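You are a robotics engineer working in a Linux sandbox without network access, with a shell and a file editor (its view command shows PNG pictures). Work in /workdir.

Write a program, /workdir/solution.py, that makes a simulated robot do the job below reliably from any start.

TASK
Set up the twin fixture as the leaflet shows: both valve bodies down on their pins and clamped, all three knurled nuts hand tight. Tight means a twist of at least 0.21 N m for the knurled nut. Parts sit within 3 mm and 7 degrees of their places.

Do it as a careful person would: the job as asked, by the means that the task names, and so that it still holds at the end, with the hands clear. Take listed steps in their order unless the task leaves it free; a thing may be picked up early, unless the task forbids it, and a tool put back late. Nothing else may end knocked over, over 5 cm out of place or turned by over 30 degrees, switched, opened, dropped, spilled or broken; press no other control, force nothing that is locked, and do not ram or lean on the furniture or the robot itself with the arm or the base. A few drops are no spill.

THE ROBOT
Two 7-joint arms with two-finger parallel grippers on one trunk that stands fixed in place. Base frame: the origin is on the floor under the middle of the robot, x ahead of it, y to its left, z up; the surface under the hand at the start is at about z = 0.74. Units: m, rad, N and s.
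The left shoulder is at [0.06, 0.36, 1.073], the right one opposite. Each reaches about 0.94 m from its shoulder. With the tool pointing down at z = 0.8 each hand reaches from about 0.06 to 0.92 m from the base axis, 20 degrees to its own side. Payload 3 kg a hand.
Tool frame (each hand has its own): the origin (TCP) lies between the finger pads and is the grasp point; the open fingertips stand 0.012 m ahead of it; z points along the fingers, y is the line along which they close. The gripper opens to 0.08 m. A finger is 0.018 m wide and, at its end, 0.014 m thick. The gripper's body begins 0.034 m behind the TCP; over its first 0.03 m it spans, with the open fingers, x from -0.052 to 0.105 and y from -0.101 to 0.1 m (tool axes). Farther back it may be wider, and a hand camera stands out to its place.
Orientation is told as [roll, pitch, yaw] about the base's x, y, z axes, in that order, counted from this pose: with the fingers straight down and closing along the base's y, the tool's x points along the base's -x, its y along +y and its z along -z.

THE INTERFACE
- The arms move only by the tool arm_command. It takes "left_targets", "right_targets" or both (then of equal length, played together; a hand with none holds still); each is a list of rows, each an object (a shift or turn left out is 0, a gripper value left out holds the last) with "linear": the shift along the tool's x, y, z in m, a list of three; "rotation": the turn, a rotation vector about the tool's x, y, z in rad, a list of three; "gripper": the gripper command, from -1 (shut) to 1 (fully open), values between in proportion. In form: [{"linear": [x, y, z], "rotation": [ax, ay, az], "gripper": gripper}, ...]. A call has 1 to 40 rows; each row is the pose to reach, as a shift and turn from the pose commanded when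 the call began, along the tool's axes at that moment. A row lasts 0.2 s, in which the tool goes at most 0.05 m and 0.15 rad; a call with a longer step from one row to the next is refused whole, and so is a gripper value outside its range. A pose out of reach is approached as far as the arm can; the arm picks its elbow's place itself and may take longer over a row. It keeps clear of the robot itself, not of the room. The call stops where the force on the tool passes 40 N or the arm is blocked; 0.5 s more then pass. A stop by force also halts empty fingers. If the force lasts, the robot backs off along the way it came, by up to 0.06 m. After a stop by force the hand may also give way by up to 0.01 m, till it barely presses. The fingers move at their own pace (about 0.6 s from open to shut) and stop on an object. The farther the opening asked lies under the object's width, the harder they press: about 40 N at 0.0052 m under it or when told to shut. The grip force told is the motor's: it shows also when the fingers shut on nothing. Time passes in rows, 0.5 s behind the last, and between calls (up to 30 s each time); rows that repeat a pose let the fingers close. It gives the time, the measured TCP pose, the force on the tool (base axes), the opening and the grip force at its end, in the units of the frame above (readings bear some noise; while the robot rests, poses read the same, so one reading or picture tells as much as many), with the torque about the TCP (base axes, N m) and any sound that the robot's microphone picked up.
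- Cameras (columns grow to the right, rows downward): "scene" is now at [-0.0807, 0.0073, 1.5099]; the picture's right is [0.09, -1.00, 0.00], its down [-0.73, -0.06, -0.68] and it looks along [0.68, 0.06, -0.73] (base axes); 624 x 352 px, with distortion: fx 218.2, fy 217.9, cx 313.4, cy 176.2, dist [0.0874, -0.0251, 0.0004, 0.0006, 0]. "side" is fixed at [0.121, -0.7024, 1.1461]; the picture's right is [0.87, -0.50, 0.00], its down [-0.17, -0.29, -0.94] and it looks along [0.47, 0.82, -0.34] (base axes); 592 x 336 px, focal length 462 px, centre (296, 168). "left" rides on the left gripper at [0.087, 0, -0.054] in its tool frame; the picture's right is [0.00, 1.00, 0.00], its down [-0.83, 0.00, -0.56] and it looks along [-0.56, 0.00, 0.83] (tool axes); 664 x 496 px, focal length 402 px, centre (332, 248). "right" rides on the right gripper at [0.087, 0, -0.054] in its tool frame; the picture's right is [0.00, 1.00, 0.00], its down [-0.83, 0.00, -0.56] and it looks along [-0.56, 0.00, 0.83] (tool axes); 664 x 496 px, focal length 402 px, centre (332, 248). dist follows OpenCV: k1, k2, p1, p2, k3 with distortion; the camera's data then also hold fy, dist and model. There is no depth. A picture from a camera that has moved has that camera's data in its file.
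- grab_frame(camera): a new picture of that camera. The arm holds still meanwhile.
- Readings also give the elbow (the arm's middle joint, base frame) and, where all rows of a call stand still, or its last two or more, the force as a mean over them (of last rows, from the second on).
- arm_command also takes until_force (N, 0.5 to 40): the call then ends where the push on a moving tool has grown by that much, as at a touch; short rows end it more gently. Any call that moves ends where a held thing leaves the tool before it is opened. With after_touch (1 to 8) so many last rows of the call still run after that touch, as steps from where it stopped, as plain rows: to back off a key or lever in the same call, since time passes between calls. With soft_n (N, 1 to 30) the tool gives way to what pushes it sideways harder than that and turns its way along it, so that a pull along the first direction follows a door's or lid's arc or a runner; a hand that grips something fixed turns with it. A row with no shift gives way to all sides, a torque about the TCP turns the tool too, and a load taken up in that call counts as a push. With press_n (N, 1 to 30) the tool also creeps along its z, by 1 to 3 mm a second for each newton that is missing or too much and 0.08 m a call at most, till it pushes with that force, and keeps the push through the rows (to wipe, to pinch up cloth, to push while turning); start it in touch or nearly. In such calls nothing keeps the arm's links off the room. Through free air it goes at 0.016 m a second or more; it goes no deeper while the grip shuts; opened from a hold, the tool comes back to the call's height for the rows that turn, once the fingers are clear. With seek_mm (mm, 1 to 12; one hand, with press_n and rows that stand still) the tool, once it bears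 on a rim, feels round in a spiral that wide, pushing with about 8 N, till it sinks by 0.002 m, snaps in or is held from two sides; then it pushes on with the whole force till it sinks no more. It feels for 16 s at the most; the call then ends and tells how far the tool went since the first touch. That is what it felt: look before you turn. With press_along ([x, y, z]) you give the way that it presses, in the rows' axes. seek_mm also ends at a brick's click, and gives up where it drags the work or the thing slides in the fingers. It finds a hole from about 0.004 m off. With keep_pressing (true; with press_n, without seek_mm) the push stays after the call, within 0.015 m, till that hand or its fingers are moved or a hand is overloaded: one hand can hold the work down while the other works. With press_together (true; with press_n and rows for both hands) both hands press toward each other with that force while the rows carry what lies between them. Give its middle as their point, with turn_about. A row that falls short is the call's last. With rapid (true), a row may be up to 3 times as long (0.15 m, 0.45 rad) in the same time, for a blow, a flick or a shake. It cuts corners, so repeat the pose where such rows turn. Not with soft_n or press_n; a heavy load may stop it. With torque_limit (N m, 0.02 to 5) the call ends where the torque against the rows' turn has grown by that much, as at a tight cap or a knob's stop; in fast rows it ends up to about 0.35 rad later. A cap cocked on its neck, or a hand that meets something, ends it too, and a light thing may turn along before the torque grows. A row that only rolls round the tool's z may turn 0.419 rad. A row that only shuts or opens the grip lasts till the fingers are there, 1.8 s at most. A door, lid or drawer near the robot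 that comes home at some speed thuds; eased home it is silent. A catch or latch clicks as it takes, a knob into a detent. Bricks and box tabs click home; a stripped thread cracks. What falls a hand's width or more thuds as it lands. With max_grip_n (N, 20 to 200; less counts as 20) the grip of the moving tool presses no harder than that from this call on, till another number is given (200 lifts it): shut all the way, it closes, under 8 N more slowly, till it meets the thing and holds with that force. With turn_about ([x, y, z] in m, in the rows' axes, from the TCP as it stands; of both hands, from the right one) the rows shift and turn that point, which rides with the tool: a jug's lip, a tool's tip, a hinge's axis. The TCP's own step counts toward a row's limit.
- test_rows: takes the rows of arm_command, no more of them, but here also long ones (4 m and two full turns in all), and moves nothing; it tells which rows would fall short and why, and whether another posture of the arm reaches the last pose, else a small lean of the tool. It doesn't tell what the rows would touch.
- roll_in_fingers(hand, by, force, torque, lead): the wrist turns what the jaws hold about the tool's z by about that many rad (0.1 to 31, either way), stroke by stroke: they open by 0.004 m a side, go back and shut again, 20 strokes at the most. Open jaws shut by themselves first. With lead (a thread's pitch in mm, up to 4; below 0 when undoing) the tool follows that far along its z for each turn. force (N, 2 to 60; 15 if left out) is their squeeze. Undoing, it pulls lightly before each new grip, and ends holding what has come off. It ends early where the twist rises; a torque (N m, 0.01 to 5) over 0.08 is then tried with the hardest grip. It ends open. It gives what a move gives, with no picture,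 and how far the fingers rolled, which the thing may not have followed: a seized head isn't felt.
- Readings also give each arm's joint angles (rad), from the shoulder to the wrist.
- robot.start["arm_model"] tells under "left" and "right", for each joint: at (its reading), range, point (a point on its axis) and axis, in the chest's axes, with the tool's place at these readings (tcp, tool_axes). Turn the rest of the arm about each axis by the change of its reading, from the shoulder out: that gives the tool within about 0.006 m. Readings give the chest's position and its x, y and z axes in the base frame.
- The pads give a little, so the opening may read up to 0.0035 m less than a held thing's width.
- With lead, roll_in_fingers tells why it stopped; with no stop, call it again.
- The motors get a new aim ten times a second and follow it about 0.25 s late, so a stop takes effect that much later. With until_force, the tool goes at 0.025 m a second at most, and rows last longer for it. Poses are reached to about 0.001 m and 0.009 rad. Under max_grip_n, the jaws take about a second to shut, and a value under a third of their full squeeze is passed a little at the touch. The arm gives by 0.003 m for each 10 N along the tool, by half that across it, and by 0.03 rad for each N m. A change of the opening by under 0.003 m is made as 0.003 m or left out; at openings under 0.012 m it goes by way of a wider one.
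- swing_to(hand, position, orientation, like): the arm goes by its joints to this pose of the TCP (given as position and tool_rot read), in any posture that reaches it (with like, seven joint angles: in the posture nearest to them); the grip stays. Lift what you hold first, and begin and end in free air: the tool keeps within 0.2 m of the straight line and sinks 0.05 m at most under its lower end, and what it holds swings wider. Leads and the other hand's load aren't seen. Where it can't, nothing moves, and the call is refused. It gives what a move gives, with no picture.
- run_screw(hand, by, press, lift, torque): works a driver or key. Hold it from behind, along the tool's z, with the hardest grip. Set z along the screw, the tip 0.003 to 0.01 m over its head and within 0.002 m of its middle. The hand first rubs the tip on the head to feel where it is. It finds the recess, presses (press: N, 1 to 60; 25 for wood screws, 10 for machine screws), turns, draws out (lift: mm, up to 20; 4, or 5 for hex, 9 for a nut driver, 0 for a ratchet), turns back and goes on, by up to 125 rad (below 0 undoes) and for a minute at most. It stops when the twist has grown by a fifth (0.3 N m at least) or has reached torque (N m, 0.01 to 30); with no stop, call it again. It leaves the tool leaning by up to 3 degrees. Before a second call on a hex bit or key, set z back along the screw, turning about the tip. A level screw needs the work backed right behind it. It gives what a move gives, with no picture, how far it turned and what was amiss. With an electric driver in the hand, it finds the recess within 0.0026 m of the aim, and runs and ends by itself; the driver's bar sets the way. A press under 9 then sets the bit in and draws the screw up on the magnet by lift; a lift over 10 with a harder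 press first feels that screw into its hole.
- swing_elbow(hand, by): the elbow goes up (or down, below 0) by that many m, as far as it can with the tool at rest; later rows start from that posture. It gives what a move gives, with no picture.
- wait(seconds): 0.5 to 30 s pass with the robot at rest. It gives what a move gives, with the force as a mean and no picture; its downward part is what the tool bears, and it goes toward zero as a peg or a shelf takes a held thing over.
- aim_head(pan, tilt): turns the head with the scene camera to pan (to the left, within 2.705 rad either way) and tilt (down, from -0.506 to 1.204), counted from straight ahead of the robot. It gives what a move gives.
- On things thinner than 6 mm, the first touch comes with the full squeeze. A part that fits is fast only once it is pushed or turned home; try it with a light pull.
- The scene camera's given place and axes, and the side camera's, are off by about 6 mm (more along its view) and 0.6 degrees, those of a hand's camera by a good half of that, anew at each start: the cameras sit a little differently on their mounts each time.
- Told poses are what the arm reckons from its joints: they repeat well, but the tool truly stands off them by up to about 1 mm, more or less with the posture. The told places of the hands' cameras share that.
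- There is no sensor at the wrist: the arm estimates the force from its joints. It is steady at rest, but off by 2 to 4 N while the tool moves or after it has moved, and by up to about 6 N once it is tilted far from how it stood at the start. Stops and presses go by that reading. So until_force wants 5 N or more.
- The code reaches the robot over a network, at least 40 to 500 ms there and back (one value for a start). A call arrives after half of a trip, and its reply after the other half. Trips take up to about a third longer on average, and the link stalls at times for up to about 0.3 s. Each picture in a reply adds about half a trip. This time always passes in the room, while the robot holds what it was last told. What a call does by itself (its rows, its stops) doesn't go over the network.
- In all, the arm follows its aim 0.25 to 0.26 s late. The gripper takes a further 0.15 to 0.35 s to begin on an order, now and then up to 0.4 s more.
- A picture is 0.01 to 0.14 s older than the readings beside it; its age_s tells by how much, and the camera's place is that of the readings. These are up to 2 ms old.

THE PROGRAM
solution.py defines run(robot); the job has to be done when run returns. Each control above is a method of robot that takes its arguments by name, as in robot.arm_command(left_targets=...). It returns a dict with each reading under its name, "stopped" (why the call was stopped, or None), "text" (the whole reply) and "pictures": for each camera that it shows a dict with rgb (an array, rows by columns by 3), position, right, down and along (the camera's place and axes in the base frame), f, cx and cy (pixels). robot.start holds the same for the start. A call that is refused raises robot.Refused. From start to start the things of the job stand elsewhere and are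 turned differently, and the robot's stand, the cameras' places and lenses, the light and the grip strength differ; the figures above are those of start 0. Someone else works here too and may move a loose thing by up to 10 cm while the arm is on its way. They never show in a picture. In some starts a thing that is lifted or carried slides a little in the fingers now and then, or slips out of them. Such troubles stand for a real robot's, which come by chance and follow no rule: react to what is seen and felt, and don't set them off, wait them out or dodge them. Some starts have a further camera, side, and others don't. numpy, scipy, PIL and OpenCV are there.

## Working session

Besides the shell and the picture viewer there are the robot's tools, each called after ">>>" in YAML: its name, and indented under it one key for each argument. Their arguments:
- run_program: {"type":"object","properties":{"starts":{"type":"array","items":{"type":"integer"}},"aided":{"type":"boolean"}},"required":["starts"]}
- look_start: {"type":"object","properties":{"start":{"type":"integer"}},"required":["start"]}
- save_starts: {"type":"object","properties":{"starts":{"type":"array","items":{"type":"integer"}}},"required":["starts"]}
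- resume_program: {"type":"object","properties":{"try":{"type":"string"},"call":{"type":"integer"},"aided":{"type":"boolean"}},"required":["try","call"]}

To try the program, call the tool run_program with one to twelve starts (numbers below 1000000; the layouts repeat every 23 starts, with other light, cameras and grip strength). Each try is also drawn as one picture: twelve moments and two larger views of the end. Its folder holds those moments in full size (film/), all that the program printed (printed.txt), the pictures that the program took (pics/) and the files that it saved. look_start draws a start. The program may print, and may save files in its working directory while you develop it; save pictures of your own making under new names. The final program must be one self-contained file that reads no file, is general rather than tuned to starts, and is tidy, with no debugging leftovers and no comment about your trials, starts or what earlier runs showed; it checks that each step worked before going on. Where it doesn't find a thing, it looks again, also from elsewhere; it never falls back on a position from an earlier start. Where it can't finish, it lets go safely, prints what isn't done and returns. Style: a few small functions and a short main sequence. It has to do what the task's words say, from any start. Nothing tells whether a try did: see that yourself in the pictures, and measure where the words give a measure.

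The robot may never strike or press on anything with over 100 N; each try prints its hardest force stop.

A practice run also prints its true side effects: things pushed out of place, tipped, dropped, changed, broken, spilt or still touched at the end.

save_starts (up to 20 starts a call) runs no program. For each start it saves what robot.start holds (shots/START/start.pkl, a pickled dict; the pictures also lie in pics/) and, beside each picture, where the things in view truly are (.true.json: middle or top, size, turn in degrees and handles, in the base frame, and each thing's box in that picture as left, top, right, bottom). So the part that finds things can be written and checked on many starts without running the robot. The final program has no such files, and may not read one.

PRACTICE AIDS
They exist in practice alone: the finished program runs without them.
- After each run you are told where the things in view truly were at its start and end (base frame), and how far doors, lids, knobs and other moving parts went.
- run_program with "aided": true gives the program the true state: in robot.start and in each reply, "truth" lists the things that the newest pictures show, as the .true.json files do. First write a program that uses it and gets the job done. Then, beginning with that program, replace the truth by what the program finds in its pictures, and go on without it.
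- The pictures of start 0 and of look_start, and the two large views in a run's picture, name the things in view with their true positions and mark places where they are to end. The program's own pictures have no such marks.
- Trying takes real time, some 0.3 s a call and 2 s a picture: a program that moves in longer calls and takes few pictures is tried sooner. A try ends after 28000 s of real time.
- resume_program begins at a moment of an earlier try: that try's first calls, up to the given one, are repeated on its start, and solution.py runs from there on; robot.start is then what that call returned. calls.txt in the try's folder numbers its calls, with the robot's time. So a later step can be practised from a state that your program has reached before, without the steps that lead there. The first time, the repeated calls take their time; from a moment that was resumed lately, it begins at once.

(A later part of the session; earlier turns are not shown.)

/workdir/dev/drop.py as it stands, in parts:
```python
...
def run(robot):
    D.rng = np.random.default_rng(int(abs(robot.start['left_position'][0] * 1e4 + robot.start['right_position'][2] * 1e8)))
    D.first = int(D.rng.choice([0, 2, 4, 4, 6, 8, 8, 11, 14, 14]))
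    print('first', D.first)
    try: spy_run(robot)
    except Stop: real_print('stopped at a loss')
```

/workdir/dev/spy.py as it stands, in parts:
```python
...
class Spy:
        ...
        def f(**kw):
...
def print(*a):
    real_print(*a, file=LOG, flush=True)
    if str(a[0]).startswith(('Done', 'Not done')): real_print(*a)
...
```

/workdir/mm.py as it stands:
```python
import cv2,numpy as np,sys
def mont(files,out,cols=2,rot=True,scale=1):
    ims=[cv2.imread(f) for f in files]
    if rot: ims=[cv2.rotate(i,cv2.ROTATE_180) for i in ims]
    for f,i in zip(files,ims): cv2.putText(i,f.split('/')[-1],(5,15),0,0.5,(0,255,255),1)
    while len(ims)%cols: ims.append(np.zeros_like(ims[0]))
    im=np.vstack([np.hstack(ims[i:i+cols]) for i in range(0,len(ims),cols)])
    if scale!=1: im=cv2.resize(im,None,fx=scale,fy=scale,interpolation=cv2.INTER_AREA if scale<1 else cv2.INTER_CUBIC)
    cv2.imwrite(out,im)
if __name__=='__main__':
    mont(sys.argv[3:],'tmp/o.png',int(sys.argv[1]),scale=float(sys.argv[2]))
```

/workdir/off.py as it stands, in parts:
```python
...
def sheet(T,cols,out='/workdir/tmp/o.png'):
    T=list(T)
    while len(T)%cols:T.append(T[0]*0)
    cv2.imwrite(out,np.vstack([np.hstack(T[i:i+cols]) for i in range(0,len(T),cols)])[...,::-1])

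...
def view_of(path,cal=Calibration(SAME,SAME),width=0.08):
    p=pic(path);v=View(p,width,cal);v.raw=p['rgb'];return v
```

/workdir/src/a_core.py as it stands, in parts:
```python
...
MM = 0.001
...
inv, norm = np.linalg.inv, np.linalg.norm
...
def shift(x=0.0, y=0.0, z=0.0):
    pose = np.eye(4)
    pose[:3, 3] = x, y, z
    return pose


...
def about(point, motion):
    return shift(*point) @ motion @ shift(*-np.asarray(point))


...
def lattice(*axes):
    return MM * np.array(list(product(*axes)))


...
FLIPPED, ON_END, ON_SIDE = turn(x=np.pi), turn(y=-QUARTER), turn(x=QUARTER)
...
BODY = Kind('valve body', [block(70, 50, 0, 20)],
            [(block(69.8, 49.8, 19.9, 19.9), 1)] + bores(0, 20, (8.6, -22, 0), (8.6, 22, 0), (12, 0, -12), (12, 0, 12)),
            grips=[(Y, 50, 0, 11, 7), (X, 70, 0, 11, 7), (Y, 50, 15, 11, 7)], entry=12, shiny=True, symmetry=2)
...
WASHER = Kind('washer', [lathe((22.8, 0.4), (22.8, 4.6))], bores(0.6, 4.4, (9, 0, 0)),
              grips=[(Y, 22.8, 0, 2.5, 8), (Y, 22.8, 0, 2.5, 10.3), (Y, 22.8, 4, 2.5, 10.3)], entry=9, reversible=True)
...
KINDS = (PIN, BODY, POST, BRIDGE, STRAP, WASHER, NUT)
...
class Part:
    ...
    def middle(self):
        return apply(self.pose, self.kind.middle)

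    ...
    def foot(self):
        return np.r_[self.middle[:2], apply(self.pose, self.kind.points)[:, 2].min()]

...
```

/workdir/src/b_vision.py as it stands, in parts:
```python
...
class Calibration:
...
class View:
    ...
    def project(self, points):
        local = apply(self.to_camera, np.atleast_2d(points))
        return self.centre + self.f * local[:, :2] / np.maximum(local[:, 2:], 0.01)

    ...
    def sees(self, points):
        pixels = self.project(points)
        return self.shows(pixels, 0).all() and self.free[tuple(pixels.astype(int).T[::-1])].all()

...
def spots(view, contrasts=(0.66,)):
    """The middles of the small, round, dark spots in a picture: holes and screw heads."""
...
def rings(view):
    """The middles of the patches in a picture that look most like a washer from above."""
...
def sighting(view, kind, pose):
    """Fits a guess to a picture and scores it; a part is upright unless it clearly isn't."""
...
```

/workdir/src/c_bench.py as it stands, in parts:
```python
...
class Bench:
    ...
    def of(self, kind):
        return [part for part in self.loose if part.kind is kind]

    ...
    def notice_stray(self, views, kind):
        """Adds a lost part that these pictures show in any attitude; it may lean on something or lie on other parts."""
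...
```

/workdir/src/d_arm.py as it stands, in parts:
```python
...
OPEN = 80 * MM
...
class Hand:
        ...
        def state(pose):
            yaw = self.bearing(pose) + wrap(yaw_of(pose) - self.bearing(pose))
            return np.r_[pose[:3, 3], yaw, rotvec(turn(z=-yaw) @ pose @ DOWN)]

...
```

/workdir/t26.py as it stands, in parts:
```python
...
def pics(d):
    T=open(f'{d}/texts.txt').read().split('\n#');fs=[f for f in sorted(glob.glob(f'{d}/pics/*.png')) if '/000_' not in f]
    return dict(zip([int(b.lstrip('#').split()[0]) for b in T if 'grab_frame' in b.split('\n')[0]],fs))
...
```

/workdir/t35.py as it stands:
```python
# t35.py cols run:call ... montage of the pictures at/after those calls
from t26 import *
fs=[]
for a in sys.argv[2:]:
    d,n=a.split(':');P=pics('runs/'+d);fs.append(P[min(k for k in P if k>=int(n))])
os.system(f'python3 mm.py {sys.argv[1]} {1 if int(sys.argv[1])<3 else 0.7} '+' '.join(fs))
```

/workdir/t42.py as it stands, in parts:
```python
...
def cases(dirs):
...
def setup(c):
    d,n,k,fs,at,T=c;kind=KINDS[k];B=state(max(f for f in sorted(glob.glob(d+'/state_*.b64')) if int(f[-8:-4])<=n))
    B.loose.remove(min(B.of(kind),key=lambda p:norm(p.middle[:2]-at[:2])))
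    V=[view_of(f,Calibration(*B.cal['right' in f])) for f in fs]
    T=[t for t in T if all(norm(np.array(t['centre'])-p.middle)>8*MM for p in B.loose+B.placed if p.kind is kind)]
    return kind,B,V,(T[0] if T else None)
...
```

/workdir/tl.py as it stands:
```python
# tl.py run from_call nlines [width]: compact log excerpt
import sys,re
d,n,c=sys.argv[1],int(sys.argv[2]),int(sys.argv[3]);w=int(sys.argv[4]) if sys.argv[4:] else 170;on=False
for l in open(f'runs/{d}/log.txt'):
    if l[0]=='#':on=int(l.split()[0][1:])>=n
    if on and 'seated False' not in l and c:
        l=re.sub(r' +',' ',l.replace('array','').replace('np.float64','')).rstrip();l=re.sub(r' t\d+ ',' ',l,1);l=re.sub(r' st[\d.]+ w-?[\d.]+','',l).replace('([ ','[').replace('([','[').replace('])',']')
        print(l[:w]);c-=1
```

```bash
cd /workdir; python3 tl.py 018_start12 190 13 220 2>/dev/null; cat t26.py | head -30; cat t42.py; cat t43.py; cat t16.py | head -30
```

```text
#190 bridge clamp right c0.2 w26 (0.350,-0.091,0.019) y112 p-0 -> (0.541,0.050,0.064) y90 p-0
#192 located [-1. 0.7 0. ] 0.3deg sc 0.98 loose 10 true [[0.2, 0.9, -0.7], 113.0, 0)]
#198 DROPPED at [-40. 0.1 80. ]
bridge clamp: dropped on purpose
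#206 stray [([-85.7, -1.1, -11.5], 0.76, 0), ([-85.6, -1.1, -9.6], 0.89, 178)]
#206 search -> False [([455. , 48.3, 748.7], 0.76, 1)] TRUE [[0.454, 0.049, 0.748], 180)]
#208 bridge clamp ROUGH STOPOVER left c52.9 w53 (0.454,0.048,0.015) y-170 p17 -> (0.380,0.129,0.015) y-170 p17
#210 UNSEEN [0. 0. 0.] 0.0deg sc 0.76 loose 10 true [([-1. , 0.7, -0.7], 117.0, 180)]
#215 feel True [-1.2 0.9 0.3] F [0.1, 0.5, -0.2]
#219 bridge clamp right c0.3 w26 (0.380,0.129,0.019) y117 p-0 -> (0.541,0.050,0.064) y90 p-0
#221 located [0.2 0.6 0. ] 0.2deg sc 0.54 loose 10 true [([-0.7, 0.2, -0.7], 117.0, 180)]
#226 in hand [-0.1 0.5 -5.1] [ 0.1 0.1 -0.2] sc 0.60 w 25.8 true [([-0.3, 0.1, 4.6], 90.0, 180)]
#227 feel False [ 1.2 0.7 -0.4] F [-3.0, -0.5, 5.1]
from off import *
import re
C=pickle.load(open('tmp/cal3.pkl','rb'))
def pics(d):
    T=open(f'{d}/texts.txt').read().split('\n#');fs=[f for f in sorted(glob.glob(f'{d}/pics/*.png')) if '/000_' not in f]
    return dict(zip([int(b.lstrip('#').split()[0]) for b in T if 'grab_frame' in b.split('\n')[0]],fs))
def view_at(d,f,w):
    arm='left' if 'left' in f else 'right';x,pl=C[d,arm][:2];return view_of(f,Calibration(twist(x[:6]),C[d,'left'][1]@inv(pl)),w)
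if __name__=='__main__':
  for d in ['runs/014_start'+s for s in sys.argv[1:]]:
    P=pics(d);L=open(d+'/printed.txt').read().splitlines();fx=C[d,'left'][1];print(d);first=False
    for i,l in enumerate(L):
        if re.match(r'#\d+ t\d+ [a-z].* -> ',l):name=l.split(' c')[0][:40]+(' c'+l.split(' c')[1][:12] if 'clamp' in l else '');first='STOPOVER' not in l
        if 'in hand' in l and first:
            first=False;v=view_at(d,P[int(l.split()[0][1:])],float(re.search(r' w ([\d.]+)',l)[1])*MM)
            p,s=fit([v],PLATE,fx,(1.5*MM,1.5*MM,0,0,0,0));e=edges(v,PLATE,p,2)
            n=0
            while i+2*n<len(L) and 'in hand' in L[i+2*n]:n+=1
            print(f'  {name:42s}',((p-fx)[:2,3]*1e3).round(1),f'sc {s:.2f} n {len(e[3])} pecks {n}')
# drop cases: (dir, kind, bench, 3 views, truth of the dropped part)
from t36 import *
def cases(dirs):
    C=[]
    for d in dirs:
        P=pics(d);TR=dict(eval(l) for l in open(d+'/truths.txt')) if os.path.exists(d+'/truths.txt') else {}
        for l in open(d+'/log.txt'):
            m=re.match(r'#(\d+) t(\d+) ([a-z ]+?) (ROUGH )?(STOPOVER )?(left|right) c.*? \((.*?)\)',l)
            if m:cur=m
            if 'DROPPED' in l:
                n=int(l.split()[0][1:]);ks=[k for k in sorted(P) if k>n][:3];kind=next(k for k in KINDS if k.name==cur[3])
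                C.append((d,n,KINDS.index(kind),[P[k] for k in ks],np.array(eval(cur[7])),[t for k in ks for t in TR.get(k,[]) if kind.name in t['name']]))
    return C
def setup(c):
    d,n,k,fs,at,T=c;kind=KINDS[k];B=state(max(f for f in sorted(glob.glob(d+'/state_*.b64')) if int(f[-8:-4])<=n))
    B.loose.remove(min(B.of(kind),key=lambda p:norm(p.middle[:2]-at[:2])))
    V=[view_of(f,Calibration(*B.cal['right' in f])) for f in fs]
    T=[t for t in T if all(norm(np.array(t['centre'])-p.middle)>8*MM for p in B.loose+B.placed if p.kind is kind)]
    return kind,B,V,(T[0] if T else None)
if __name__=='__main__':
    T=[]
    for c in cases(sorted(glob.glob('runs/017_*'))):
        kind,B,V,t=setup(c)
        if t is None:print(c[0][9:],c[1],kind.name,'no truth');continue
        p=(inv(B.fixture)@shift(*t['centre']))[:3,3]*1e3;print(c[0][9:],c[1],kind.name,p.round(),'tilt',t.get('tilt'))
        if p[2]>-5 or t.get('tilt') not in (0,90,180):
            v=V[1];u=v.project(np.array(t['centre']))[0];M=np.array([[-1.5,0,110+1.5*u[0]],[0,-1.5,110+1.5*u[1]]]);im=cv2.warpAffine(v.raw,M,(220,220),flags=cv2.INTER_CUBIC)
            cv2.putText(im,f'{c[0][14:]}:{c[1]}',(3,14),0,0.5,(255,0,255),1);T.append(im)
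    sheet(T,6)
from t42 import *
from multiprocessing import Pool
def one(c):
    kind,B,V,t=setup(c);t0=time.time();B.notice_stray(V,kind);o=f'{c[0][14:]}:{c[1]} {kind.name[:6]} tilt {t.get("tilt")}'
    for P in B.dbg:
        if P:p=P[0];e=(np.array(t['centre'])-p.middle)*1e3;o+=f' | {p.score:.2f} '+(f'z{e[2]:.1f} t{np.degrees(np.arccos(np.clip(p.pose[2,2],-1,1))):.0f}' if norm(e)<5 else 'XX')
    return o+f' {time.time()-t0:.0f}s'
if __name__=='__main__':
    C=cases(sorted(glob.glob('runs/017_*')))
    if sys.argv[1:]:C=[c for c in C if f'{c[0][14:]}:{c[1]}' in sys.argv[1:] or KINDS[c[2]].name.split()[-1] in sys.argv[1:]]
    for r in Pool(2).imap(one,C):print(r,flush=True)
from t14 import *
import zlib,base64
def state(path):
    d=pickle.loads(zlib.decompress(base64.b64decode(open(path).read())));B=Bench.__new__(Bench);B.__dict__=d;d.setdefault('unexplained',np.zeros(CELLS,np.uint8))
    B.loose=[Part(KINDS[k],p,sc) for k,p,sc in B.loose];B.placed=[Part(KINDS[k],p,sc) for k,p,sc in B.placed];return B
def draw(B,out='tmp/o.png'):
    m=B.heights().tight;im=cv2.applyColorMap(np.clip(np.sqrt(np.clip(m-B.z,0,1))*700,0,255).astype(np.uint8),cv2.COLORMAP_JET)[::-1,::-1]
    cv2.imwrite(out,im)
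if __name__=='__main__':
    B=state(sys.argv[1]);draw(B)
    print([(p.kind.name[:4],(p.middle*1e3).round(),round(p.score,2)) for p in B.loose])
    kind=STEPS[len(B.placed)][0];H=[Hand(R,'left'),Hand(R,'right')]
    for p in B.of(kind):
        maps=B.heights(without=p);tools,widths,costs=holds(kind)
        for h in H:
            P=(p.pose@variants(kind)@tools[:,None]);W=np.broadcast_to(widths[:,None],P.shape[:2]).ravel();P=P.reshape(-1,4,4)
            ok=np.isfinite(h.strain(P));print(h.name,ok.sum())
            f,r=h.room(P[ok],np.minimum(W[ok]+PLAY,OPEN),maps.tight,maps)
            o=np.argsort(-np.minimum(f,r))[:12]
            for i in o:
                Q=P[ok][i];w=np.stack(h.wrist(Q),-2)
                print(desc(h,Q),f'w{W[ok][i]*1e3:.0f} fingers {f[i]*1e3:.1f} hand {gaps(Q,HAND,maps.roomy)*1e3:.1f} wrist',(w[:,2]-WRIST_RADIUS-maps.wide[cells(w)])*1e3)
```

```bash
cd /workdir; python3 t35.py 3 018_start12:202 018_start12:204 018_start12:210 018_start12:221 018_start12:226 018_start12:230
```

```text
(no output)
```

View /workdir/tmp/o.png

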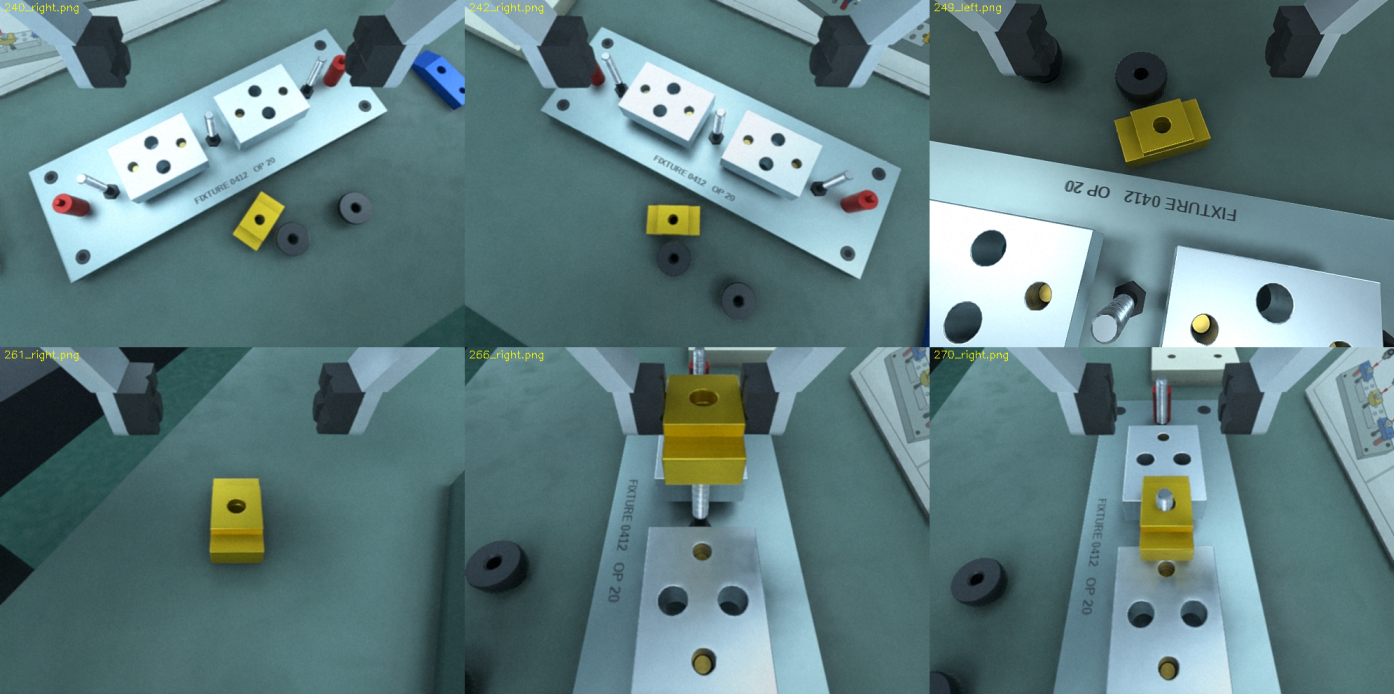

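```bash
cd /workdir; cat off.py; cat t36.py | head -20; cat t14.py | head -20; cat > t48.py <<'E'
# upright vs flipped scores in the locate pictures
from t42 import *
def located(dirs,name):
    for d in dirs:
        P=pics(d)
        for l in open(d+'/log.txt'):
            m=re.match(r'#(\d+) t(\d+) ([a-z ]+?) (ROUGH )?(STOPOVER )?(left|right) c.*? w(\d+) \((.*?)\)',l)
            if m:cur=m
            if ('located' in l or 'UNSEEN' in l) and name in cur[3] and ' true ' in l:
                n=int(l.split()[0][1:]);tilt=int(float(re.findall(r'([\d.]+)\)\]',l)[-1]))
                B=state(max(f for f in sorted(glob.glob(d+'/state_*.b64')) if int(f[-8:-4])<=n));kind=next(k for k in KINDS if k.name==cur[3])
                p=min(B.of(kind),key=lambda p:norm(p.middle[:2]-np.array(eval(cur[8]))[:2]))
                yield d,n,tilt,B,p,view_of(P[n],Calibration(*B.cal['right' in P[n]]),min(OPEN,(int(cur[7])+30)*MM))
def best(v,kind,pose):
    return max((sighting(v,kind,shift(*o)@pose) for o in lattice(range(-6,7,3),range(-6,7,3),[0])),key=lambda p:p.score)
if __name__=='__main__':
  for d,n,tilt,B,p,v in located(sorted(glob.glob('runs/01[678]_*')),sys.argv[1]):
    if tilt in (0,180) and abs(p.pose[2,2])>0.9:
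        up=p.pose if p.pose[2,2]>0 else p.pose@about(p.kind.middle,FLIPPED)
        a,b=best(v,p.kind,up),best(v,p.kind,up@about(p.kind.middle,FLIPPED))
        if tilt or a.score-b.score<0.15:print(d[5:],n,tilt,f'up {a.score:.2f} flip {b.score:.2f} z {p.foot[2]-B.z:.3f}','BAD' if (a.score>b.score)!=(tilt==0) else '')
E
python3 t48.py bridge; python3 t48.py nut
```

```text
import pickle,glob,time,json,sys,os
for f in sorted(glob.glob('/workdir/src/[a-e]_*.py')): exec(compile(open(f).read(),f,'exec'))
np.set_printoptions(suppress=True,linewidth=170,precision=2)
def truth(s):
    T={}
    for c in ('scene','left','right','side'):
        for t in json.load(open(f'/workdir/shots/{s%23}/pics/000_{c}.true.json'))['things']:T[tuple(t['centre'])]=t
    return list(T.values())
def load(s):
    cache=f'/workdir/tmp/cal2_{s}.pkl'
    L=pickle.load(open(sorted(glob.glob(f'/workdir/runs/*_start{s}/log.pkl'))[0],'rb'))
    V=[View(p,0.08,Calibration(SAME,SAME)) for n,t,o,p in L]
    for v,(n,t,o,p) in zip(V,L):v.arm=n;v.tag=t;v.raw=p['rgb']
    if not os.path.exists(cache):
        plate=max((find_plate(v,0.76) for v in V[:8]),key=lambda e:e[1])[0]
        pickle.dump({n:solve_mount([v for v in V if v.arm==n],plate) for n in('left','right')},open(cache,'wb'))
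    cal=pickle.load(open(cache,'rb'))
    for n in('left','right'):
        c=Calibration(cal[n][0],cal['left'][1]@inv(cal[n][1]));W=[v for v in V if v.arm==n]
        for v in W:v.correct(c)
        c.bench_colour=bench_colour(W,cal['left'][1])
        for v in W:v.correct(c)
    return V,cal
def tile(view,kind,pose,size=220,raw=None,text=''):
    pts,_=outline(view,kind,pose);u=view.project(pts);a=view.project(apply(pose,kind.points));c=(a.max(0)+a.min(0))/2;h=np.ptp(a,axis=0).max()/2+10;k=size/(2*h)
    M=np.array([[-k,0,size/2+k*c[0]],[0,-k,size/2+k*c[1]]]);im=cv2.warpAffine(np.ascontiguousarray(view.raw if raw is None else raw),M,(size,size),flags=cv2.INTER_CUBIC)
    hid=hidden(view,pts,pad_boxes(view.width))
    for q,h in zip(u@M[:,:2].T+M[:,2],hid):cv2.circle(im,tuple(q.round().astype(int)),1,(255,255,0) if h else (255,0,255),-1)
    cv2.putText(im,text,(3,14),0,0.45,(255,255,0),1)
    return im
def sheet(T,cols,out='/workdir/tmp/o.png'):
    T=list(T)
    while len(T)%cols:T.append(T[0]*0)
    cv2.imwrite(out,np.vstack([np.hstack(T[i:i+cols]) for i in range(0,len(T),cols)])[...,::-1])

def pic(path):
    d=json.load(open(path[:-4]+'.json'));d['rgb']=cv2.imread(path)[...,::-1].copy();return d
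def view_of(path,cal=Calibration(SAME,SAME),width=0.08):
    p=pic(path);v=View(p,width,cal);v.raw=p['rgb'];return v
from t16 import *
from t26 import pics
import re
def cal_view(d,n,w=0.06):
    B=state(max((f for f in sorted(glob.glob(d+'/state_*.b64')) if int(f[-8:-4])<=n)));f=pics(d)[n]
    return B,view_of(f,Calibration(*B.cal['right' in f]),w)
if __name__=='__main__':
  T=[]
  for d,n in (('runs/016_start40',305),('runs/016_start40',309),('runs/016_start32',422),('runs/015_start3',274)):
    B,v=cal_view(d,n);p=min(B.of(NUT),key=lambda p:norm(v.project(p.middle)[0]-[332,230]))
    T.append(tile(v,NUT,raised(p.pose,1),330,text='raw') if 0 else cv2.resize(v.raw[tuple(slice(int(c-h),int(c+h)) for c,h in zip(v.project(p.middle)[0][::-1],[np.ptp(v.project(apply(p.pose,NUT.points)),axis=0).max()/2+10]*2))][::-1,::-1],(330,330),interpolation=cv2.INTER_CUBIC))
    for rest in (SAME,FLIPPED):
        S=[sighting(v,NUT,resting(NUT,rest,np.r_[p.middle[:2]+o[:2],B.z])) for o in lattice(range(-9,10,3),range(-9,10,3),[0])];s=max(S,key=lambda s:s.score)
        T.append(tile(v,NUT,s.pose,330,text=f'{s.score:.2f} col {colour_match(v,s):.2f}'))
    T.append(tile(v,NUT,s.pose,330,raw=np.repeat(v.masks['dark'][...,None]*200,3,2)))
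  sheet(T,4)
from off import *
class R:
    start=pickle.load(open('shots/0/start.pkl','rb'))
def desc(h,p):return f'({p[0,3]:.3f},{p[1,3]:.3f},{p[2,3]-.74:.3f}) yaw {np.degrees(wrap(yaw_of(p))):4.0f} pitch {np.degrees(np.arctan2(p[2,0],-p[2,2])):3.0f} st {h.stretch(p):.3f} w {wrap(yaw_of(p)-h.bearing(p)):.1f}'
def bench(s):
    f=f'tmp/bench_{s}.pkl'
    V,cal=load(s)
    if os.path.exists(f):
        B=Bench.__new__(Bench);B.__dict__=pickle.load(open(f,'rb'));B.loose=[Part(KINDS[k],p,sc) for k,p,sc in B.loose];return B
    B=Bench(cal['left'][1],V,[]);d=dict(B.__dict__);d['loose']=[(KINDS.index(p.kind),p.pose,p.score) for p in B.loose];pickle.dump(d,open(f,'wb'));return B
if __name__=='__main__':
  for k in KINDS:print(k.name,len(holds(k)[0]),end='; ')
  for s in map(int,sys.argv[1:]):
    B=bench(s);H=[Hand(R,'left'),Hand(R,'right')];print('==',s,B.fixture[:2,3])
    for kind,y,z,yaw in STEPS:
        seat=Part(kind,B.fixture@shift(0,y*MM,z*MM)@turn(z=yaw));goal=Part(kind,raised(seat.pose,LET_GO.get(kind,0)))
        for i in range(4):
            t0=time.time();P=sorted(B.of(kind),key=lambda p:p.middle[1])
            try:m=next_move(B,H,P,goal)
            except Failed:m=None
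017_start18 183 180 up 0.53 flip 0.88 z -0.000 
018_start12 210 180 up 0.67 flip 0.89 z 0.000 
018_start12 221 180 up 0.54 flip 0.85 z 0.000 
018_start8 301 0 up 0.00 flip 0.00 z 0.000 BAD
018_start8 319 0 up 0.00 flip 0.00 z -0.000 BAD
017_start16 380 180 up 0.30 flip 0.39 z 0.000 
017_start16 402 180 up 0.31 flip 0.54 z 0.000 
017_start16 413 180 up 0.32 flip 0.55 z 0.000 
017_start16 424 180 up 0.31 flip 0.54 z 0.000 
017_start16 435 180 up 0.33 flip 0.55 z 0.000 
017_start16 446 180 up 0.33 flip 0.54 z 0.000 
017_start16 457 180 up 0.31 flip 0.52 z 0.000 
017_start16 468 180 up 0.33 flip 0.53 z 0.000 
017_start16 479 180 up 0.33 flip 0.52 z 0.000 
017_start16 490 180 up 0.33 flip 0.51 z 0.000 
017_start16 501 180 up 0.31 flip 0.50 z 0.000 
017_start16 523 180 up 0.31 flip 0.57 z 0.000 
017_start16 534 180 up 0.30 flip 0.52 z 0.000 
017_start16 545 180 up 0.33 flip 0.57 z 0.000 
018_start11 424 0 up 0.00 flip 0.00 z 0.000 BAD
018_start11 456 0 up 0.00 flip 0.00 z 0.000 BAD
018_start11 490 0 up 0.00 flip 0.00 z 0.000 BAD
018_start11 502 0 up 0.20 flip 0.10 z 0.000 
018_start8 620 0 up 0.00 flip 0.00 z 0.000 BAD
018_start8 637 0 up 0.00 flip 0.00 z 0.000 BAD
018_start8 653 0 up 0.00 flip 0.00 z 0.000 BAD
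018_start8 687 180 up 0.00 flip 0.00 z 0.000 
018_start8 710 0 up 0.14 flip 0.07 z 0.020 
018_start8 728 180 up 0.00 flip 0.00 z 0.010 
```

```bash
cd /workdir; sed -i "s|fs=\[f for f in sorted(glob.glob(f'{d}/pics/\*.png')) if|fs=[f for f in sorted(glob.glob(f'{d}/pics/*.png'),key=lambda f:int(f.split('/')[-1].split('_')[0])) if|" t26.py; python3 tl.py 018_start16 253 42 210 2>/dev/null
```

```text
#253 DROPPED at [ 0.7 -155.1 66. ]
washer: dropped on purpose
#261 stray [[-3.4, -182.6, -18.1], 0.8, 0), [-3.5, -182.6, -16. ], 0.87, 17)]
#261 search -> False [[834.9, -281.1, 762.9], 0.36, 1), [828.9, -338.4, 762.9], 0.31, 1), [735.1, -234.1, 742. ], 0.8, 1)] TRUE [[0.836, -0.278, 0.763], 0), [0.829, -0.337, 0.763], 0), [0.737, -0.233, 0.742], 0
#262 washer ROUGH STOPOVER right c49.7 w23 (0.735,-0.243,0.015) y90 p-17 -> (0.738,-0.300,0.015) y90 p-17
#264 located [-0.1 0.1 0. ] 0.0deg sc 0.88 loose 6 true [[2. , 1.1, -0. ], -78.0, 0)]
#268 STOP [ 735.2 -242.6 766.9] 0.0 stopped in row 2 (right hand): the held thing left the tool; the commanded pose is now the measured one
washer: stopped in row 2 (right hand): the held thing left the tool; the commanded pose is now the measured one
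#276 stray [[-1.9, -179.8, -18.1], 0.79, 0), [-1.7, -179.8, -17.6], 0.91, 15)]
#276 search -> False [[834.9, -281.1, 762.9], 0.36, 1), [828.9, -338.4, 762.9], 0.31, 1), [736.6, -231.3, 742. ], 0.79, 1)] TRUE [[0.836, -0.278, 0.763], 0), [0.829, -0.337, 0.763], 0), [0.738, -0.23, 0.742], 0
#277 washer ROUGH STOPOVER right c53.3 w23 (0.738,-0.240,0.015) y-80 p17 -> (0.740,-0.300,0.015) y-80 p17
#279 located [-0.4 -0.1 0. ] 0.0deg sc 0.69 loose 6 true [[1.8, 1.4, -0. ], -81.0, 0)]
washer: the grip missed
#290 stray [[-2.7, -176.7, -18.1], 0.74, 0), [-2.7, -176.5, -17. ], 0.86, 19)]
#290 search -> False [[834.9, -281.1, 762.9], 0.36, 1), [828.9, -338.4, 762.9], 0.31, 1), [735.8, -228.2, 742. ], 0.74, 1)] TRUE [[0.836, -0.278, 0.763], 0), [0.829, -0.337, 0.763], 0), [0.737, -0.227, 0.742], 
#291 washer ROUGH STOPOVER right c60.0 w23 (0.736,-0.236,0.016) y-90 p34 -> (0.738,-0.299,0.016) y-90 p34
#293 located [-0.6 0. 0. ] 0.0deg sc 0.84 loose 6 true [[1.8, 1.2, -0. ], -95.0, 0)]
washer: the grip missed
#304 stray [[-2.1, -175.9, -18.1], 0.74, 0), [-2. , -175.8, -17.5], 0.85, 10)]
#304 search -> False [[834.9, -281.1, 762.9], 0.36, 1), [828.9, -338.4, 762.9], 0.31, 1), [736.4, -227.5, 742. ], 0.74, 1)] TRUE [[0.836, -0.278, 0.763], 0), [0.829, -0.337, 0.763], 0), [0.738, -0.226, 0.742], 
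#305 washer ROUGH STOPOVER right c61.5 w23 (0.736,-0.237,0.016) y90 p-34 -> (0.618,-0.261,0.016) y90 p-34
#307 located [-0.4 0.1 0. ] 0.0deg sc 0.67 loose 6 true [[2.1, 1.4, -0. ], -97.0, 0)]
washer: the grip missed
#318 stray [[-1.5, -176.1, -18.1], 0.79, 0), [-1.4, -175.9, -17.9], 0.88, 14)]
#318 search -> False [[834.9, -281.1, 762.9], 0.36, 1), [828.9, -338.4, 762.9], 0.31, 1), [737. , -227.6, 742. ], 0.79, 1)] TRUE [[0.836, -0.278, 0.763], 0), [0.829, -0.337, 0.763], 0), [0.738, -0.226, 0.742], 
#324 stray [[-1.3, -175.9, -18.1], 0.74, 0), [-1.3, -175.9, -17.8], 0.79, 7)]
#324 search -> False [[737.1, -227.4, 742. ], 0.74, 1), [827.5, -339.1, 762.9], 0.74, 1), [834.6, -279.3, 762.9], 0.69, 1)] TRUE [[0.836, -0.278, 0.763], 0), [0.829, -0.337, 0.763], 0), [0.738, -0.226, 0.742], 
#325 washer ROUGH STOPOVER right c51.8 w23 (0.737,-0.234,0.015) y90 p-17 -> (0.738,-0.298,0.015) y90 p-17
#327 located [-0.3 -0.4 0.4] 0.0deg sc 0.80 loose 6 true [[1.2, 1.8, -0.4], -95.0, 0)]
washer: the grip missed
#338 stray [[5. , -176. , -18.1], 0.73, 0), [5.1, -175.9, -17.6], 0.86, 15)]
#338 search -> False [[827.5, -339.1, 762.9], 0.74, 1), [834.6, -279.3, 762.9], 0.69, 1), [743.4, -227.6, 742. ], 0.73, 1)] TRUE [[0.836, -0.278, 0.763], 0), [0.829, -0.337, 0.763], 0), [0.745, -0.226, 0.742], 
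#339 washer ROUGH STOPOVER right c56.2 w23 (0.743,-0.235,0.016) y-90 p26 -> (0.738,-0.299,0.016) y-90 p26
#341 located [-0.3 0.1 0. ] 0.0deg sc 0.67 loose 6 true [[1.9, 1.5, -0. ], -90.0, 0)]
#344 STOP [ 745.6 -235.5 759.3] 0.0 stopped in row 1 (right hand): the force on the tool passed its limit at 40 N (the readings are from after the stop); the commanded pose is now the measured one
washer: the grip missed
#352 stray [[5.3, -176.1, -18.1], 0.76, 0), [5.3, -175.9, -17.3], 0.88, 16)]
#352 search -> False [[827.5, -339.1, 762.9], 0.74, 1), [834.6, -279.3, 762.9], 0.69, 1), [743.7, -227.7, 742. ], 0.76, 1)] TRUE [[0.836, -0.278, 0.763], 0), [0.829, -0.337, 0.763], 0), [0.745, -0.226, 0.742], 
#353 washer ROUGH STOPOVER right c63.7 w23 (0.742,-0.237,0.016) y80 p-34 -> (0.617,-0.261,0.016) y80 p-34
#355 located [-0.4 0.5 0. ] 0.0deg sc 0.73 loose 6 true [[1.6, 1.1, -0. ], -90.0, 0)]
washer: the grip missed
#366 stray [[6.4, -176. , -18.1], 0.77, 0), [6.4, -175.9, -17.7], 0.87, 12)]
```

```bash
cd /workdir; python3 tl.py 018_start14 466 30 230 2>/dev/null; echo; python3 tl.py 018_start20 343 16 230 2>/dev/null
```

```text
#466 DROPPED at [-26.7 104. 80.4]
washer: dropped on purpose
#474 stray [[19.3, -14.8, 1.9], 0.29, 0), [2.3, -12. , 31.6], 0.46, 7)]
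#480 stray [[-2.2, 135.5, 43.9], 0.21, 0), [9.6, -16.9, 13.3], 0.4, 34)]
#497 search -> False [[672. , -190. , 762.9], 0.3, 1), [672. , -130. , 762.9], 0.3, 1), ([672. , -70. , 762.9], 0.3, 1)] TRUE [[0.64, 0.15, 0.804], 0), [0.64, 0.045, 0.804], 0), [0.578, 0.253, 0.751], 117)]
#499 washer left c0.7 w23 (0.672,-0.129,0.031) y-60 p-5 -> (0.640,0.255,0.078) y-90 p-5
washer: it is not where it was seen
#503 search -> False [[672. , -190. , 762.9], 0.3, 1), ([672. , -70. , 762.9], 0.3, 1)] TRUE [[0.64, 0.15, 0.804], 0), [0.64, 0.045, 0.804], 0), [0.578, 0.253, 0.751], 117)]
#504 washer left c2.6 w23 (0.671,-0.189,0.031) y-45 p-15 -> (0.640,0.256,0.077) y-90 p-15
washer: it is not where it was seen
#508 search -> False [([672. , -70. , 762.9], 0.3, 1)] TRUE [[0.64, 0.15, 0.804], 0), [0.64, 0.045, 0.804], 0), [0.578, 0.253, 0.751], 117)]
#509 washer left c0.1 w23 (0.672,-0.070,0.031) y-120 p-0 -> (0.640,0.254,0.078) y-90 p-0
washer: it is not where it was seen
#519 stray [[116.4, -388.9, -18.1], 0.24, 0), [108.1, -373.1, 2.3], 0.48, 14)]
#525 stray [[-2. , 135.3, 43.9], 0.2, 0), [16.9, -23.8, -5.8], 0.4, 25)]
#542 search -> False [[672. , -190. , 762.9], 0.3, 1), [672. , -130. , 762.9], 0.3, 1), ([672. , -70. , 762.9], 0.3, 1)] TRUE [[0.64, 0.15, 0.804], 0), [0.64, 0.045, 0.804], 0), [0.578, 0.253, 0.751], 117)]
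#544 washer left c1.0 w23 (0.672,-0.129,0.031) y-90 p-5 -> (0.640,0.255,0.078) y-90 p-5
washer: it is not where it was seen
#548 search -> False [[672. , -190. , 762.9], 0.3, 1), ([672. , -70. , 762.9], 0.3, 1)] TRUE [[0.64, 0.045, 0.804], 0), [0.578, 0.253, 0.751], 117)]
#550 washer ROUGH STOPOVER right c44.2 w23 (0.672,-0.190,0.034) y50 p-0 -> (0.600,-0.250,0.013) y50 p-0
#552 UNSEEN [0. 0. 0.] 0.0deg sc 0.30 loose 5
#557 feel True [-0.6 -1. 19.9] F [-0.4, -2.6, 2.3]
#560 feel True [-0.4 -0.6 -1.1] F [0.5, -0.2, -0.9]
washer: it would not go down
#561 feel True [ -0.1 0. 200. ] F [0.4, -0.2, 0.1]
#563 search -> False [([672. , -70. , 762.9], 0.3, 1)] TRUE []
#564 washer ROUGH STOPOVER right c44.2 w23 (0.672,-0.070,0.034) y60 p-0 -> (0.760,-0.090,0.013) y60 p-0
#566 UNSEEN [0. 0. 0.] 0.0deg sc 0.30 loose 4
#571 feel True [ 1.6 0.3 20.7] F [0.7, -1.1, -0.7]
#574 feel True [ 0.2 0. -0.6] F [-0.2, 0.2, 0.7]

#343 DROPPED at [ 0. -111. 82.]
strap clamp: dropped on purpose
#351 stray [([-108.8, -80.4, -14. ], 0.35, 0), ([-108.5, -72. , -7. ], 0.72, 13)]
#351 search -> False [([521.6, -37.2, 746.6], 0.84, 1), ([531.8, -71.7, 753.6], 0.58, 1)] TRUE [[0.521, -0.037, 0.746], 0), [0.532, -0.072, 0.753], 12)]
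#353 strap clamp ROUGH STOPOVER left c52.7 w73 (0.512,-0.021,0.014) y-60 p-0 -> (0.471,0.056,0.014) y-60 p-0
#355 located [-0.3 0.6 0. ] 0.2deg sc 0.73 loose 8 true [([-0.3, -0.4, -0.6], 23.0, 0)]
strap clamp: the grip missed
#366 stray []
#372 stray []
#389 search -> False [] TRUE [[0.55, -0.04, 0.746], 0), [0.542, -0.076, 0.753], 12)]
#395 stray [([-98.2, -61.7, -14. ], 0.31, 180), ([-97. , -64.2, -5.3], 0.43, 5)]
#413 search -> False [] TRUE [[0.55, -0.04, 0.746], 0), [0.542, -0.076, 0.753], 12)]
#419 stray [([-98.1, -61.5, -14. ], 0.31, 180), ([-96.5, -62.9, -3.7], 0.43, 169)]
#437 search -> False [] TRUE [[0.55, -0.04, 0.746], 0), [0.542, -0.076, 0.753], 12)]
#437 LOST strap clamp
#437 end
```

```bash
cd /workdir; python3 t35.py 3 018_start20:362 018_start20:364 018_start20:366 018_start14:470 018_start14:472 018_start14:474
```

```text
(no output)
```

View /workdir/tmp/o.png

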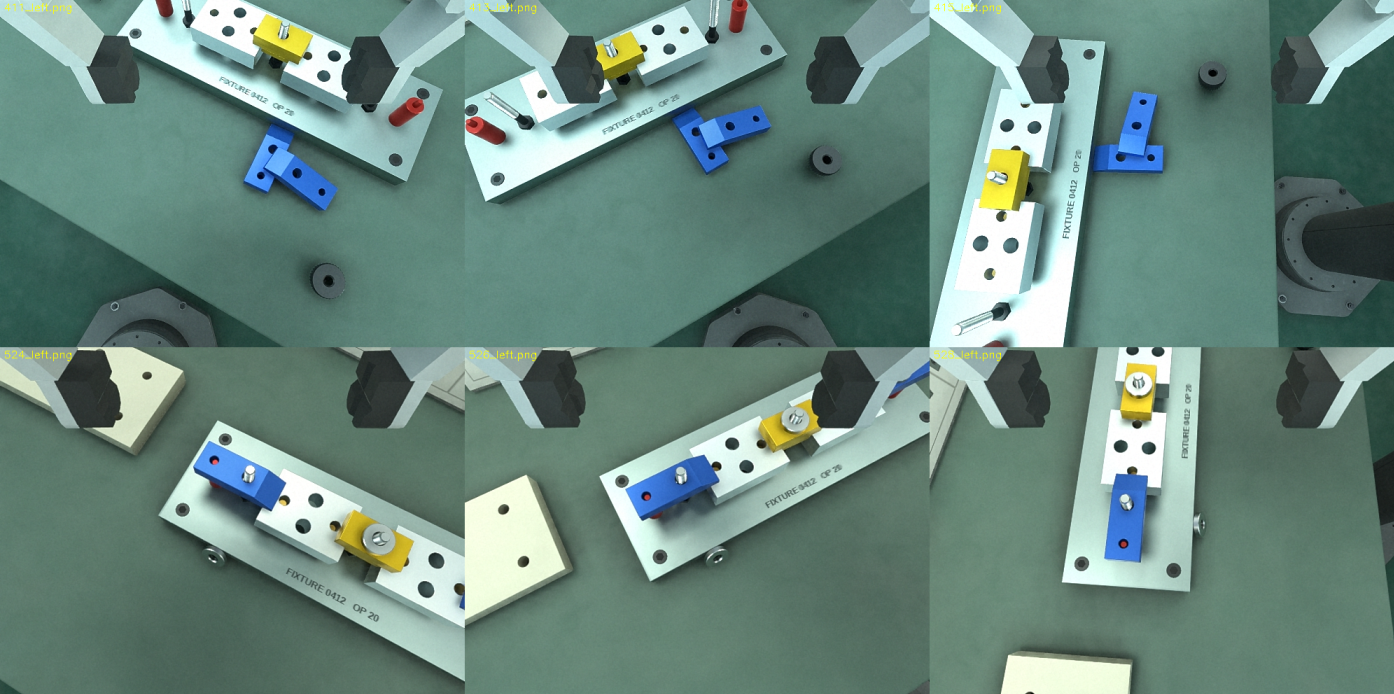

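```bash
cd /workdir; cp -r src tmp/src_v6; cat > t43.py <<'E'
from t42 import *
from multiprocessing import Pool
def one(c):
    kind,B,V,t=setup(c);t0=time.time();n=len(B.loose)
    if t is None:return None
    B.notice_stray(V,kind);o=f'{c[0][5:8]}_{c[0][14:]}:{c[1]} {kind.name[:6]} tilt {t.get("tilt")}';ok=False
    for p in B.loose[n:]:
        e=(np.array(t['centre'])-p.middle)*1e3;a=np.degrees(np.arccos(np.clip(p.pose[2,2],-1,1)));d=abs(a-t['tilt'])
        if kind.reversible or kind is BODY:d=min(d,abs(180-a-t['tilt']))
        ok=norm(e)<5 and d<20
        o+=f' | {p.score:.2f} '+(f'z{e[2]:.1f} t{a:.0f}' if norm(e)<5 else f'XX{norm(e):.0f}')
    return ok,o+f' {time.time()-t0:.0f}s'+' sees %d'%sum(v.sees(np.array(t['centre'])) for v in V)+f' at {((inv(B.fixture)@shift(*t["centre"]))[:3,3]*1e3).round()}',time.time()-t0
if __name__=='__main__':
    C=cases(sorted(glob.glob('runs/01[789]_*')+glob.glob('runs/02*')))
    if sys.argv[1:]:C=[c for c in C if f'{c[0][5:8]}_{c[0][14:]}:{c[1]}' in sys.argv[1:] or KINDS[c[2]].name.split()[-1] in sys.argv[1:]]
    R_=[r for r in Pool(2).map(one,C,1) if r]
    for r in R_:
        if not r[0] or len(C)<12:print(r[1])
    print(sum(r[0] for r in R_),'of',len(R_),'mean time',np.mean([r[2] for r in R_]))
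E
OMP_NUM_THREADS=1 OPENBLAS_NUM_THREADS=1 timeout 570 python3 t43.py
```

```text
(no output)
```

```bash
cd /workdir; export OMP_NUM_THREADS=1 OPENBLAS_NUM_THREADS=1; time python3 t43.py 018_14:466 018_12:337 018_12:198 018_8:716 018_20:343 018_18:316; cat > /tmp/prof.py <<'E'
import sys;sys.path.insert(0,'/workdir')
from t43 import *
import cProfile,pstats
C=[c for c in cases(['runs/018_start14']) if c[1]==466]
cProfile.run('one(C[0])','/tmp/p');pstats.Stats('/tmp/p').sort_stats('cumtime').print_stats(14)
E
python3 /tmp/prof.py | tail -22 | cut -c1-150
```

```text
018_12:198 bridge tilt 180 | 0.76 z-0.7 t0 10s sees 3 at [-87.  -0. -12.]
018_12:337 washer tilt 90 12s sees 3 at [ 27. -61.  11.]
018_14:466 washer tilt 117 9s sees 3 at [-62. 103.  -9.]
018_18:316 washer tilt 0 | 0.65 z-0.1 t0 10s sees 3 at [-32.   1.   2.]
018_20:343 strap  tilt 12 | 0.58 z-0.6 t13 7s sees 3 at [-108.  -72.   -8.]
018_8:716 knurle tilt 180 | 0.53 XX8 33s sees 3 at [-46. 111.   8.]
2 of 6 mean time 13.333705266316732
         5447799 function calls (5447786 primitive calls) in 11.445 seconds

   Ordered by: cumulative time
   List reduced from 366 to 14 due to restriction <14>

   ncalls  tottime  percall  cumtime  percall filename:lineno(function)
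        1    0.000    0.000   11.447   11.447 {built-in method builtins.exec}
        1    0.001    0.001   11.447   11.447 <string>:1(<module>)
        1    0.001    0.001   11.446   11.446 /workdir/t43.py:3(one)
        1    0.010    0.010   11.382   11.382 /workdir/src/c_bench.py:125(notice_stray)
      523    0.012    0.000   10.623    0.020 /workdir/src/c_bench.py:131(fitted)
      523    0.272    0.001   10.485    0.020 /workdir/src/b_vision.py:145(fit)
     4707    0.896    0.000    7.804    0.002 /workdir/src/b_vision.py:125(edges)
     4707    0.782    0.000    3.121    0.001 /workdir/src/b_vision.py:92(outline)
    11506    0.153    0.000    1.442    0.000 /workdir/src/b_vision.py:159(misses)
    14121    1.404    0.000    1.404    0.000 {built-in method scipy.ndimage._nd_image.geometric_transform}
    18305    0.093    0.000    1.011    0.000 /workdir/src/b_vision.py:152(<lambda>)
   137333    0.895    0.000    0.895    0.000 {method 'reduce' of 'numpy.ufunc' objects}
    58080    0.491    0.000    0.861    0.000 /workdir/src/b_vision.py:49(project)


real	0m56.006s
user	1m20.816s
sys	0m0.232s
```

```bash
cd /workdir; cat > t49.py <<'E'
from t42 import *
T=[]
for c in cases(sorted(glob.glob('runs/01[78]_*'))):
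    if KINDS[c[2]] is not WASHER:continue
    kind,B,V,t=setup(c)
    if t is None:continue
    p=np.array(t['centre']);print(c[0][5:],c[1],t['tilt'],((inv(B.fixture)@shift(*p))[:3,3]*1e3).round(),[(round(float(norm(spots(v,(0.5,0.65,0.8))-v.project(p),axis=1).min())),len(spots(v,(0.5,0.65,0.8))),round(float(norm(rings(v)-v.project(p),axis=1).min()))) for v in V])
    if 20<t['tilt']<160:
        for v in V:
            u=v.project(p)[0];M=np.array([[-3,0,110+3*u[0]],[0,-3,110+3*u[1]]]);T.append(cv2.warpAffine(v.raw,M,(220,220),flags=cv2.INTER_CUBIC))
sheet(T,6)
E
python3 t49.py
```

```text
017_start16 201 180 [  24. -226.  -18.] [(3, 26, 3), (2, 25, 2), (2, 28, 3)]
017_start16 230 180 [-78.   4. -18.] [(2, 28, 2), (1, 26, 1), (1, 22, 1)]
017_start16 263 180 [-72.  80. -18.] [(2, 24, 2), (3, 21, 2), (3, 21, 3)]
017_start18 456 0 [   6. -126.   44.] [(1, 19, 1), (1, 20, 1), (0, 19, 1)]
017_start18 515 0 [-31.  -0.   2.] [(21, 24, 1), (43, 22, 1), (1, 29, 0)]
017_start21 226 0 [  42. -187.  -19.] [(2, 21, 2), (2, 18, 2), (0, 41, 0)]
017_start21 255 0 [ 11. -19.  43.] [(30, 23, 3), (24, 34, 4), (3, 36, 4)]
017_start22 201 180 [  14. -184.  -17.] [(2, 22, 3), (2, 25, 2), (3, 33, 2)]
017_start22 230 0 [-80.  -8. -17.] [(2, 24, 2), (2, 24, 2), (2, 24, 2)]
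017_start3 233 0 [  45. -192.  -18.] [(3, 32, 3), (3, 22, 3), (3, 25, 3)]
017_start3 262 0 [ 41. -98.   2.] [(2, 50, 2), (71, 26, 1), (82, 35, 2)]
017_start3 300 0 [15. 41. 32.] [(34, 36, 1), (3, 31, 2), (21, 29, 5)]
017_start5 354 0 [  21. -153.    1.] [(27, 20, 27), (28, 19, 1), (2, 29, 1)]
017_start5 383 0 [ 53. -76.   1.] [(2, 43, 2), (72, 34, 1), (83, 38, 1)]
017_start5 429 90 [29.  4. 11.] [(3, 27, 44), (15, 26, 89), (5, 26, 48)]
018_start0 284 0 [   1. -194.  -18.] [(2, 22, 2), (2, 25, 2), (2, 25, 2)]
018_start0 313 0 [-32.   1.   2.] [(1, 39, 90), (29, 32, 3), (2, 51, 1)]
018_start0 418 0 [-45. 106.   2.] [(2, 27, 2), (2, 23, 2), (51, 30, 2)]
018_start11 328 0 [  52. -210.  -18.] [(1, 23, 2), (1, 12, 2), (0, 20, 0)]
018_start11 357 180 [ 50. -43.   2.] [(3, 31, 2), (31, 17, 3), (49, 19, 3)]
018_start11 400 180 [-108.  105.  -18.] [(1, 24, 2), (2, 15, 2), (2, 24, 2)]
018_start12 337 90 [ 27. -61.  11.] [(18, 42, 18), (13, 31, 26), (13, 50, 71)]
018_start14 395 0 [ -21. -202.  -18.] [(0, 22, 0), (1, 21, 2), (1, 17, 1)]
018_start14 425 0 [-76.  -1. -18.] [(1, 26, 1), (1, 26, 1), (1, 26, 1)]
018_start14 466 117 [-62. 103.  -9.] [(1, 28, 3), (1, 24, 4), (2, 24, 77)]
018_start16 253 0 [  -1. -181.  -18.] [(4, 21, 4), (3, 23, 3), (3, 31, 4)]
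018_start18 285 0 [   4. -128.   44.] [(0, 18, 1), (1, 20, 1), (1, 24, 2)]
018_start18 316 0 [-32.   1.   2.] [(26, 26, 1), (24, 28, 1), (1, 25, 1)]
018_start22 205 0 [  -2. -157.    3.] [(32, 25, 4), (3, 25, 3), (20, 28, 3)]
018_start22 263 0 [-78.  -8. -17.] [(2, 22, 2), (2, 24, 1), (1, 22, 2)]
018_start22 293 0 [-36. 105.   3.] [(68, 21, 2), (14, 27, 1), (2, 22, 2)]
018_start5 316 0 [  22. -153.    1.] [(26, 24, 26), (27, 20, 0), (1, 30, 1)]
018_start5 347 0 [  38. -125.    1.] [(4, 39, 3), (2, 27, 2), (2, 34, 2)]
018_start5 392 0 [43.  7.  1.] [(63, 28, 1), (68, 24, 84), (64, 23, 0)]
018_start8 469 0 [   9. -181.  -19.] [(2, 25, 2), (1, 26, 1), (0, 37, 1)]
018_start8 514 0 [-72.  -0. -19.] [(0, 22, 1), (1, 27, 1), (1, 26, 1)]
018_start8 596 0 [-88.  82. -19.] [(0, 23, 1), (0, 27, 1), (0, 24, 0)]
```

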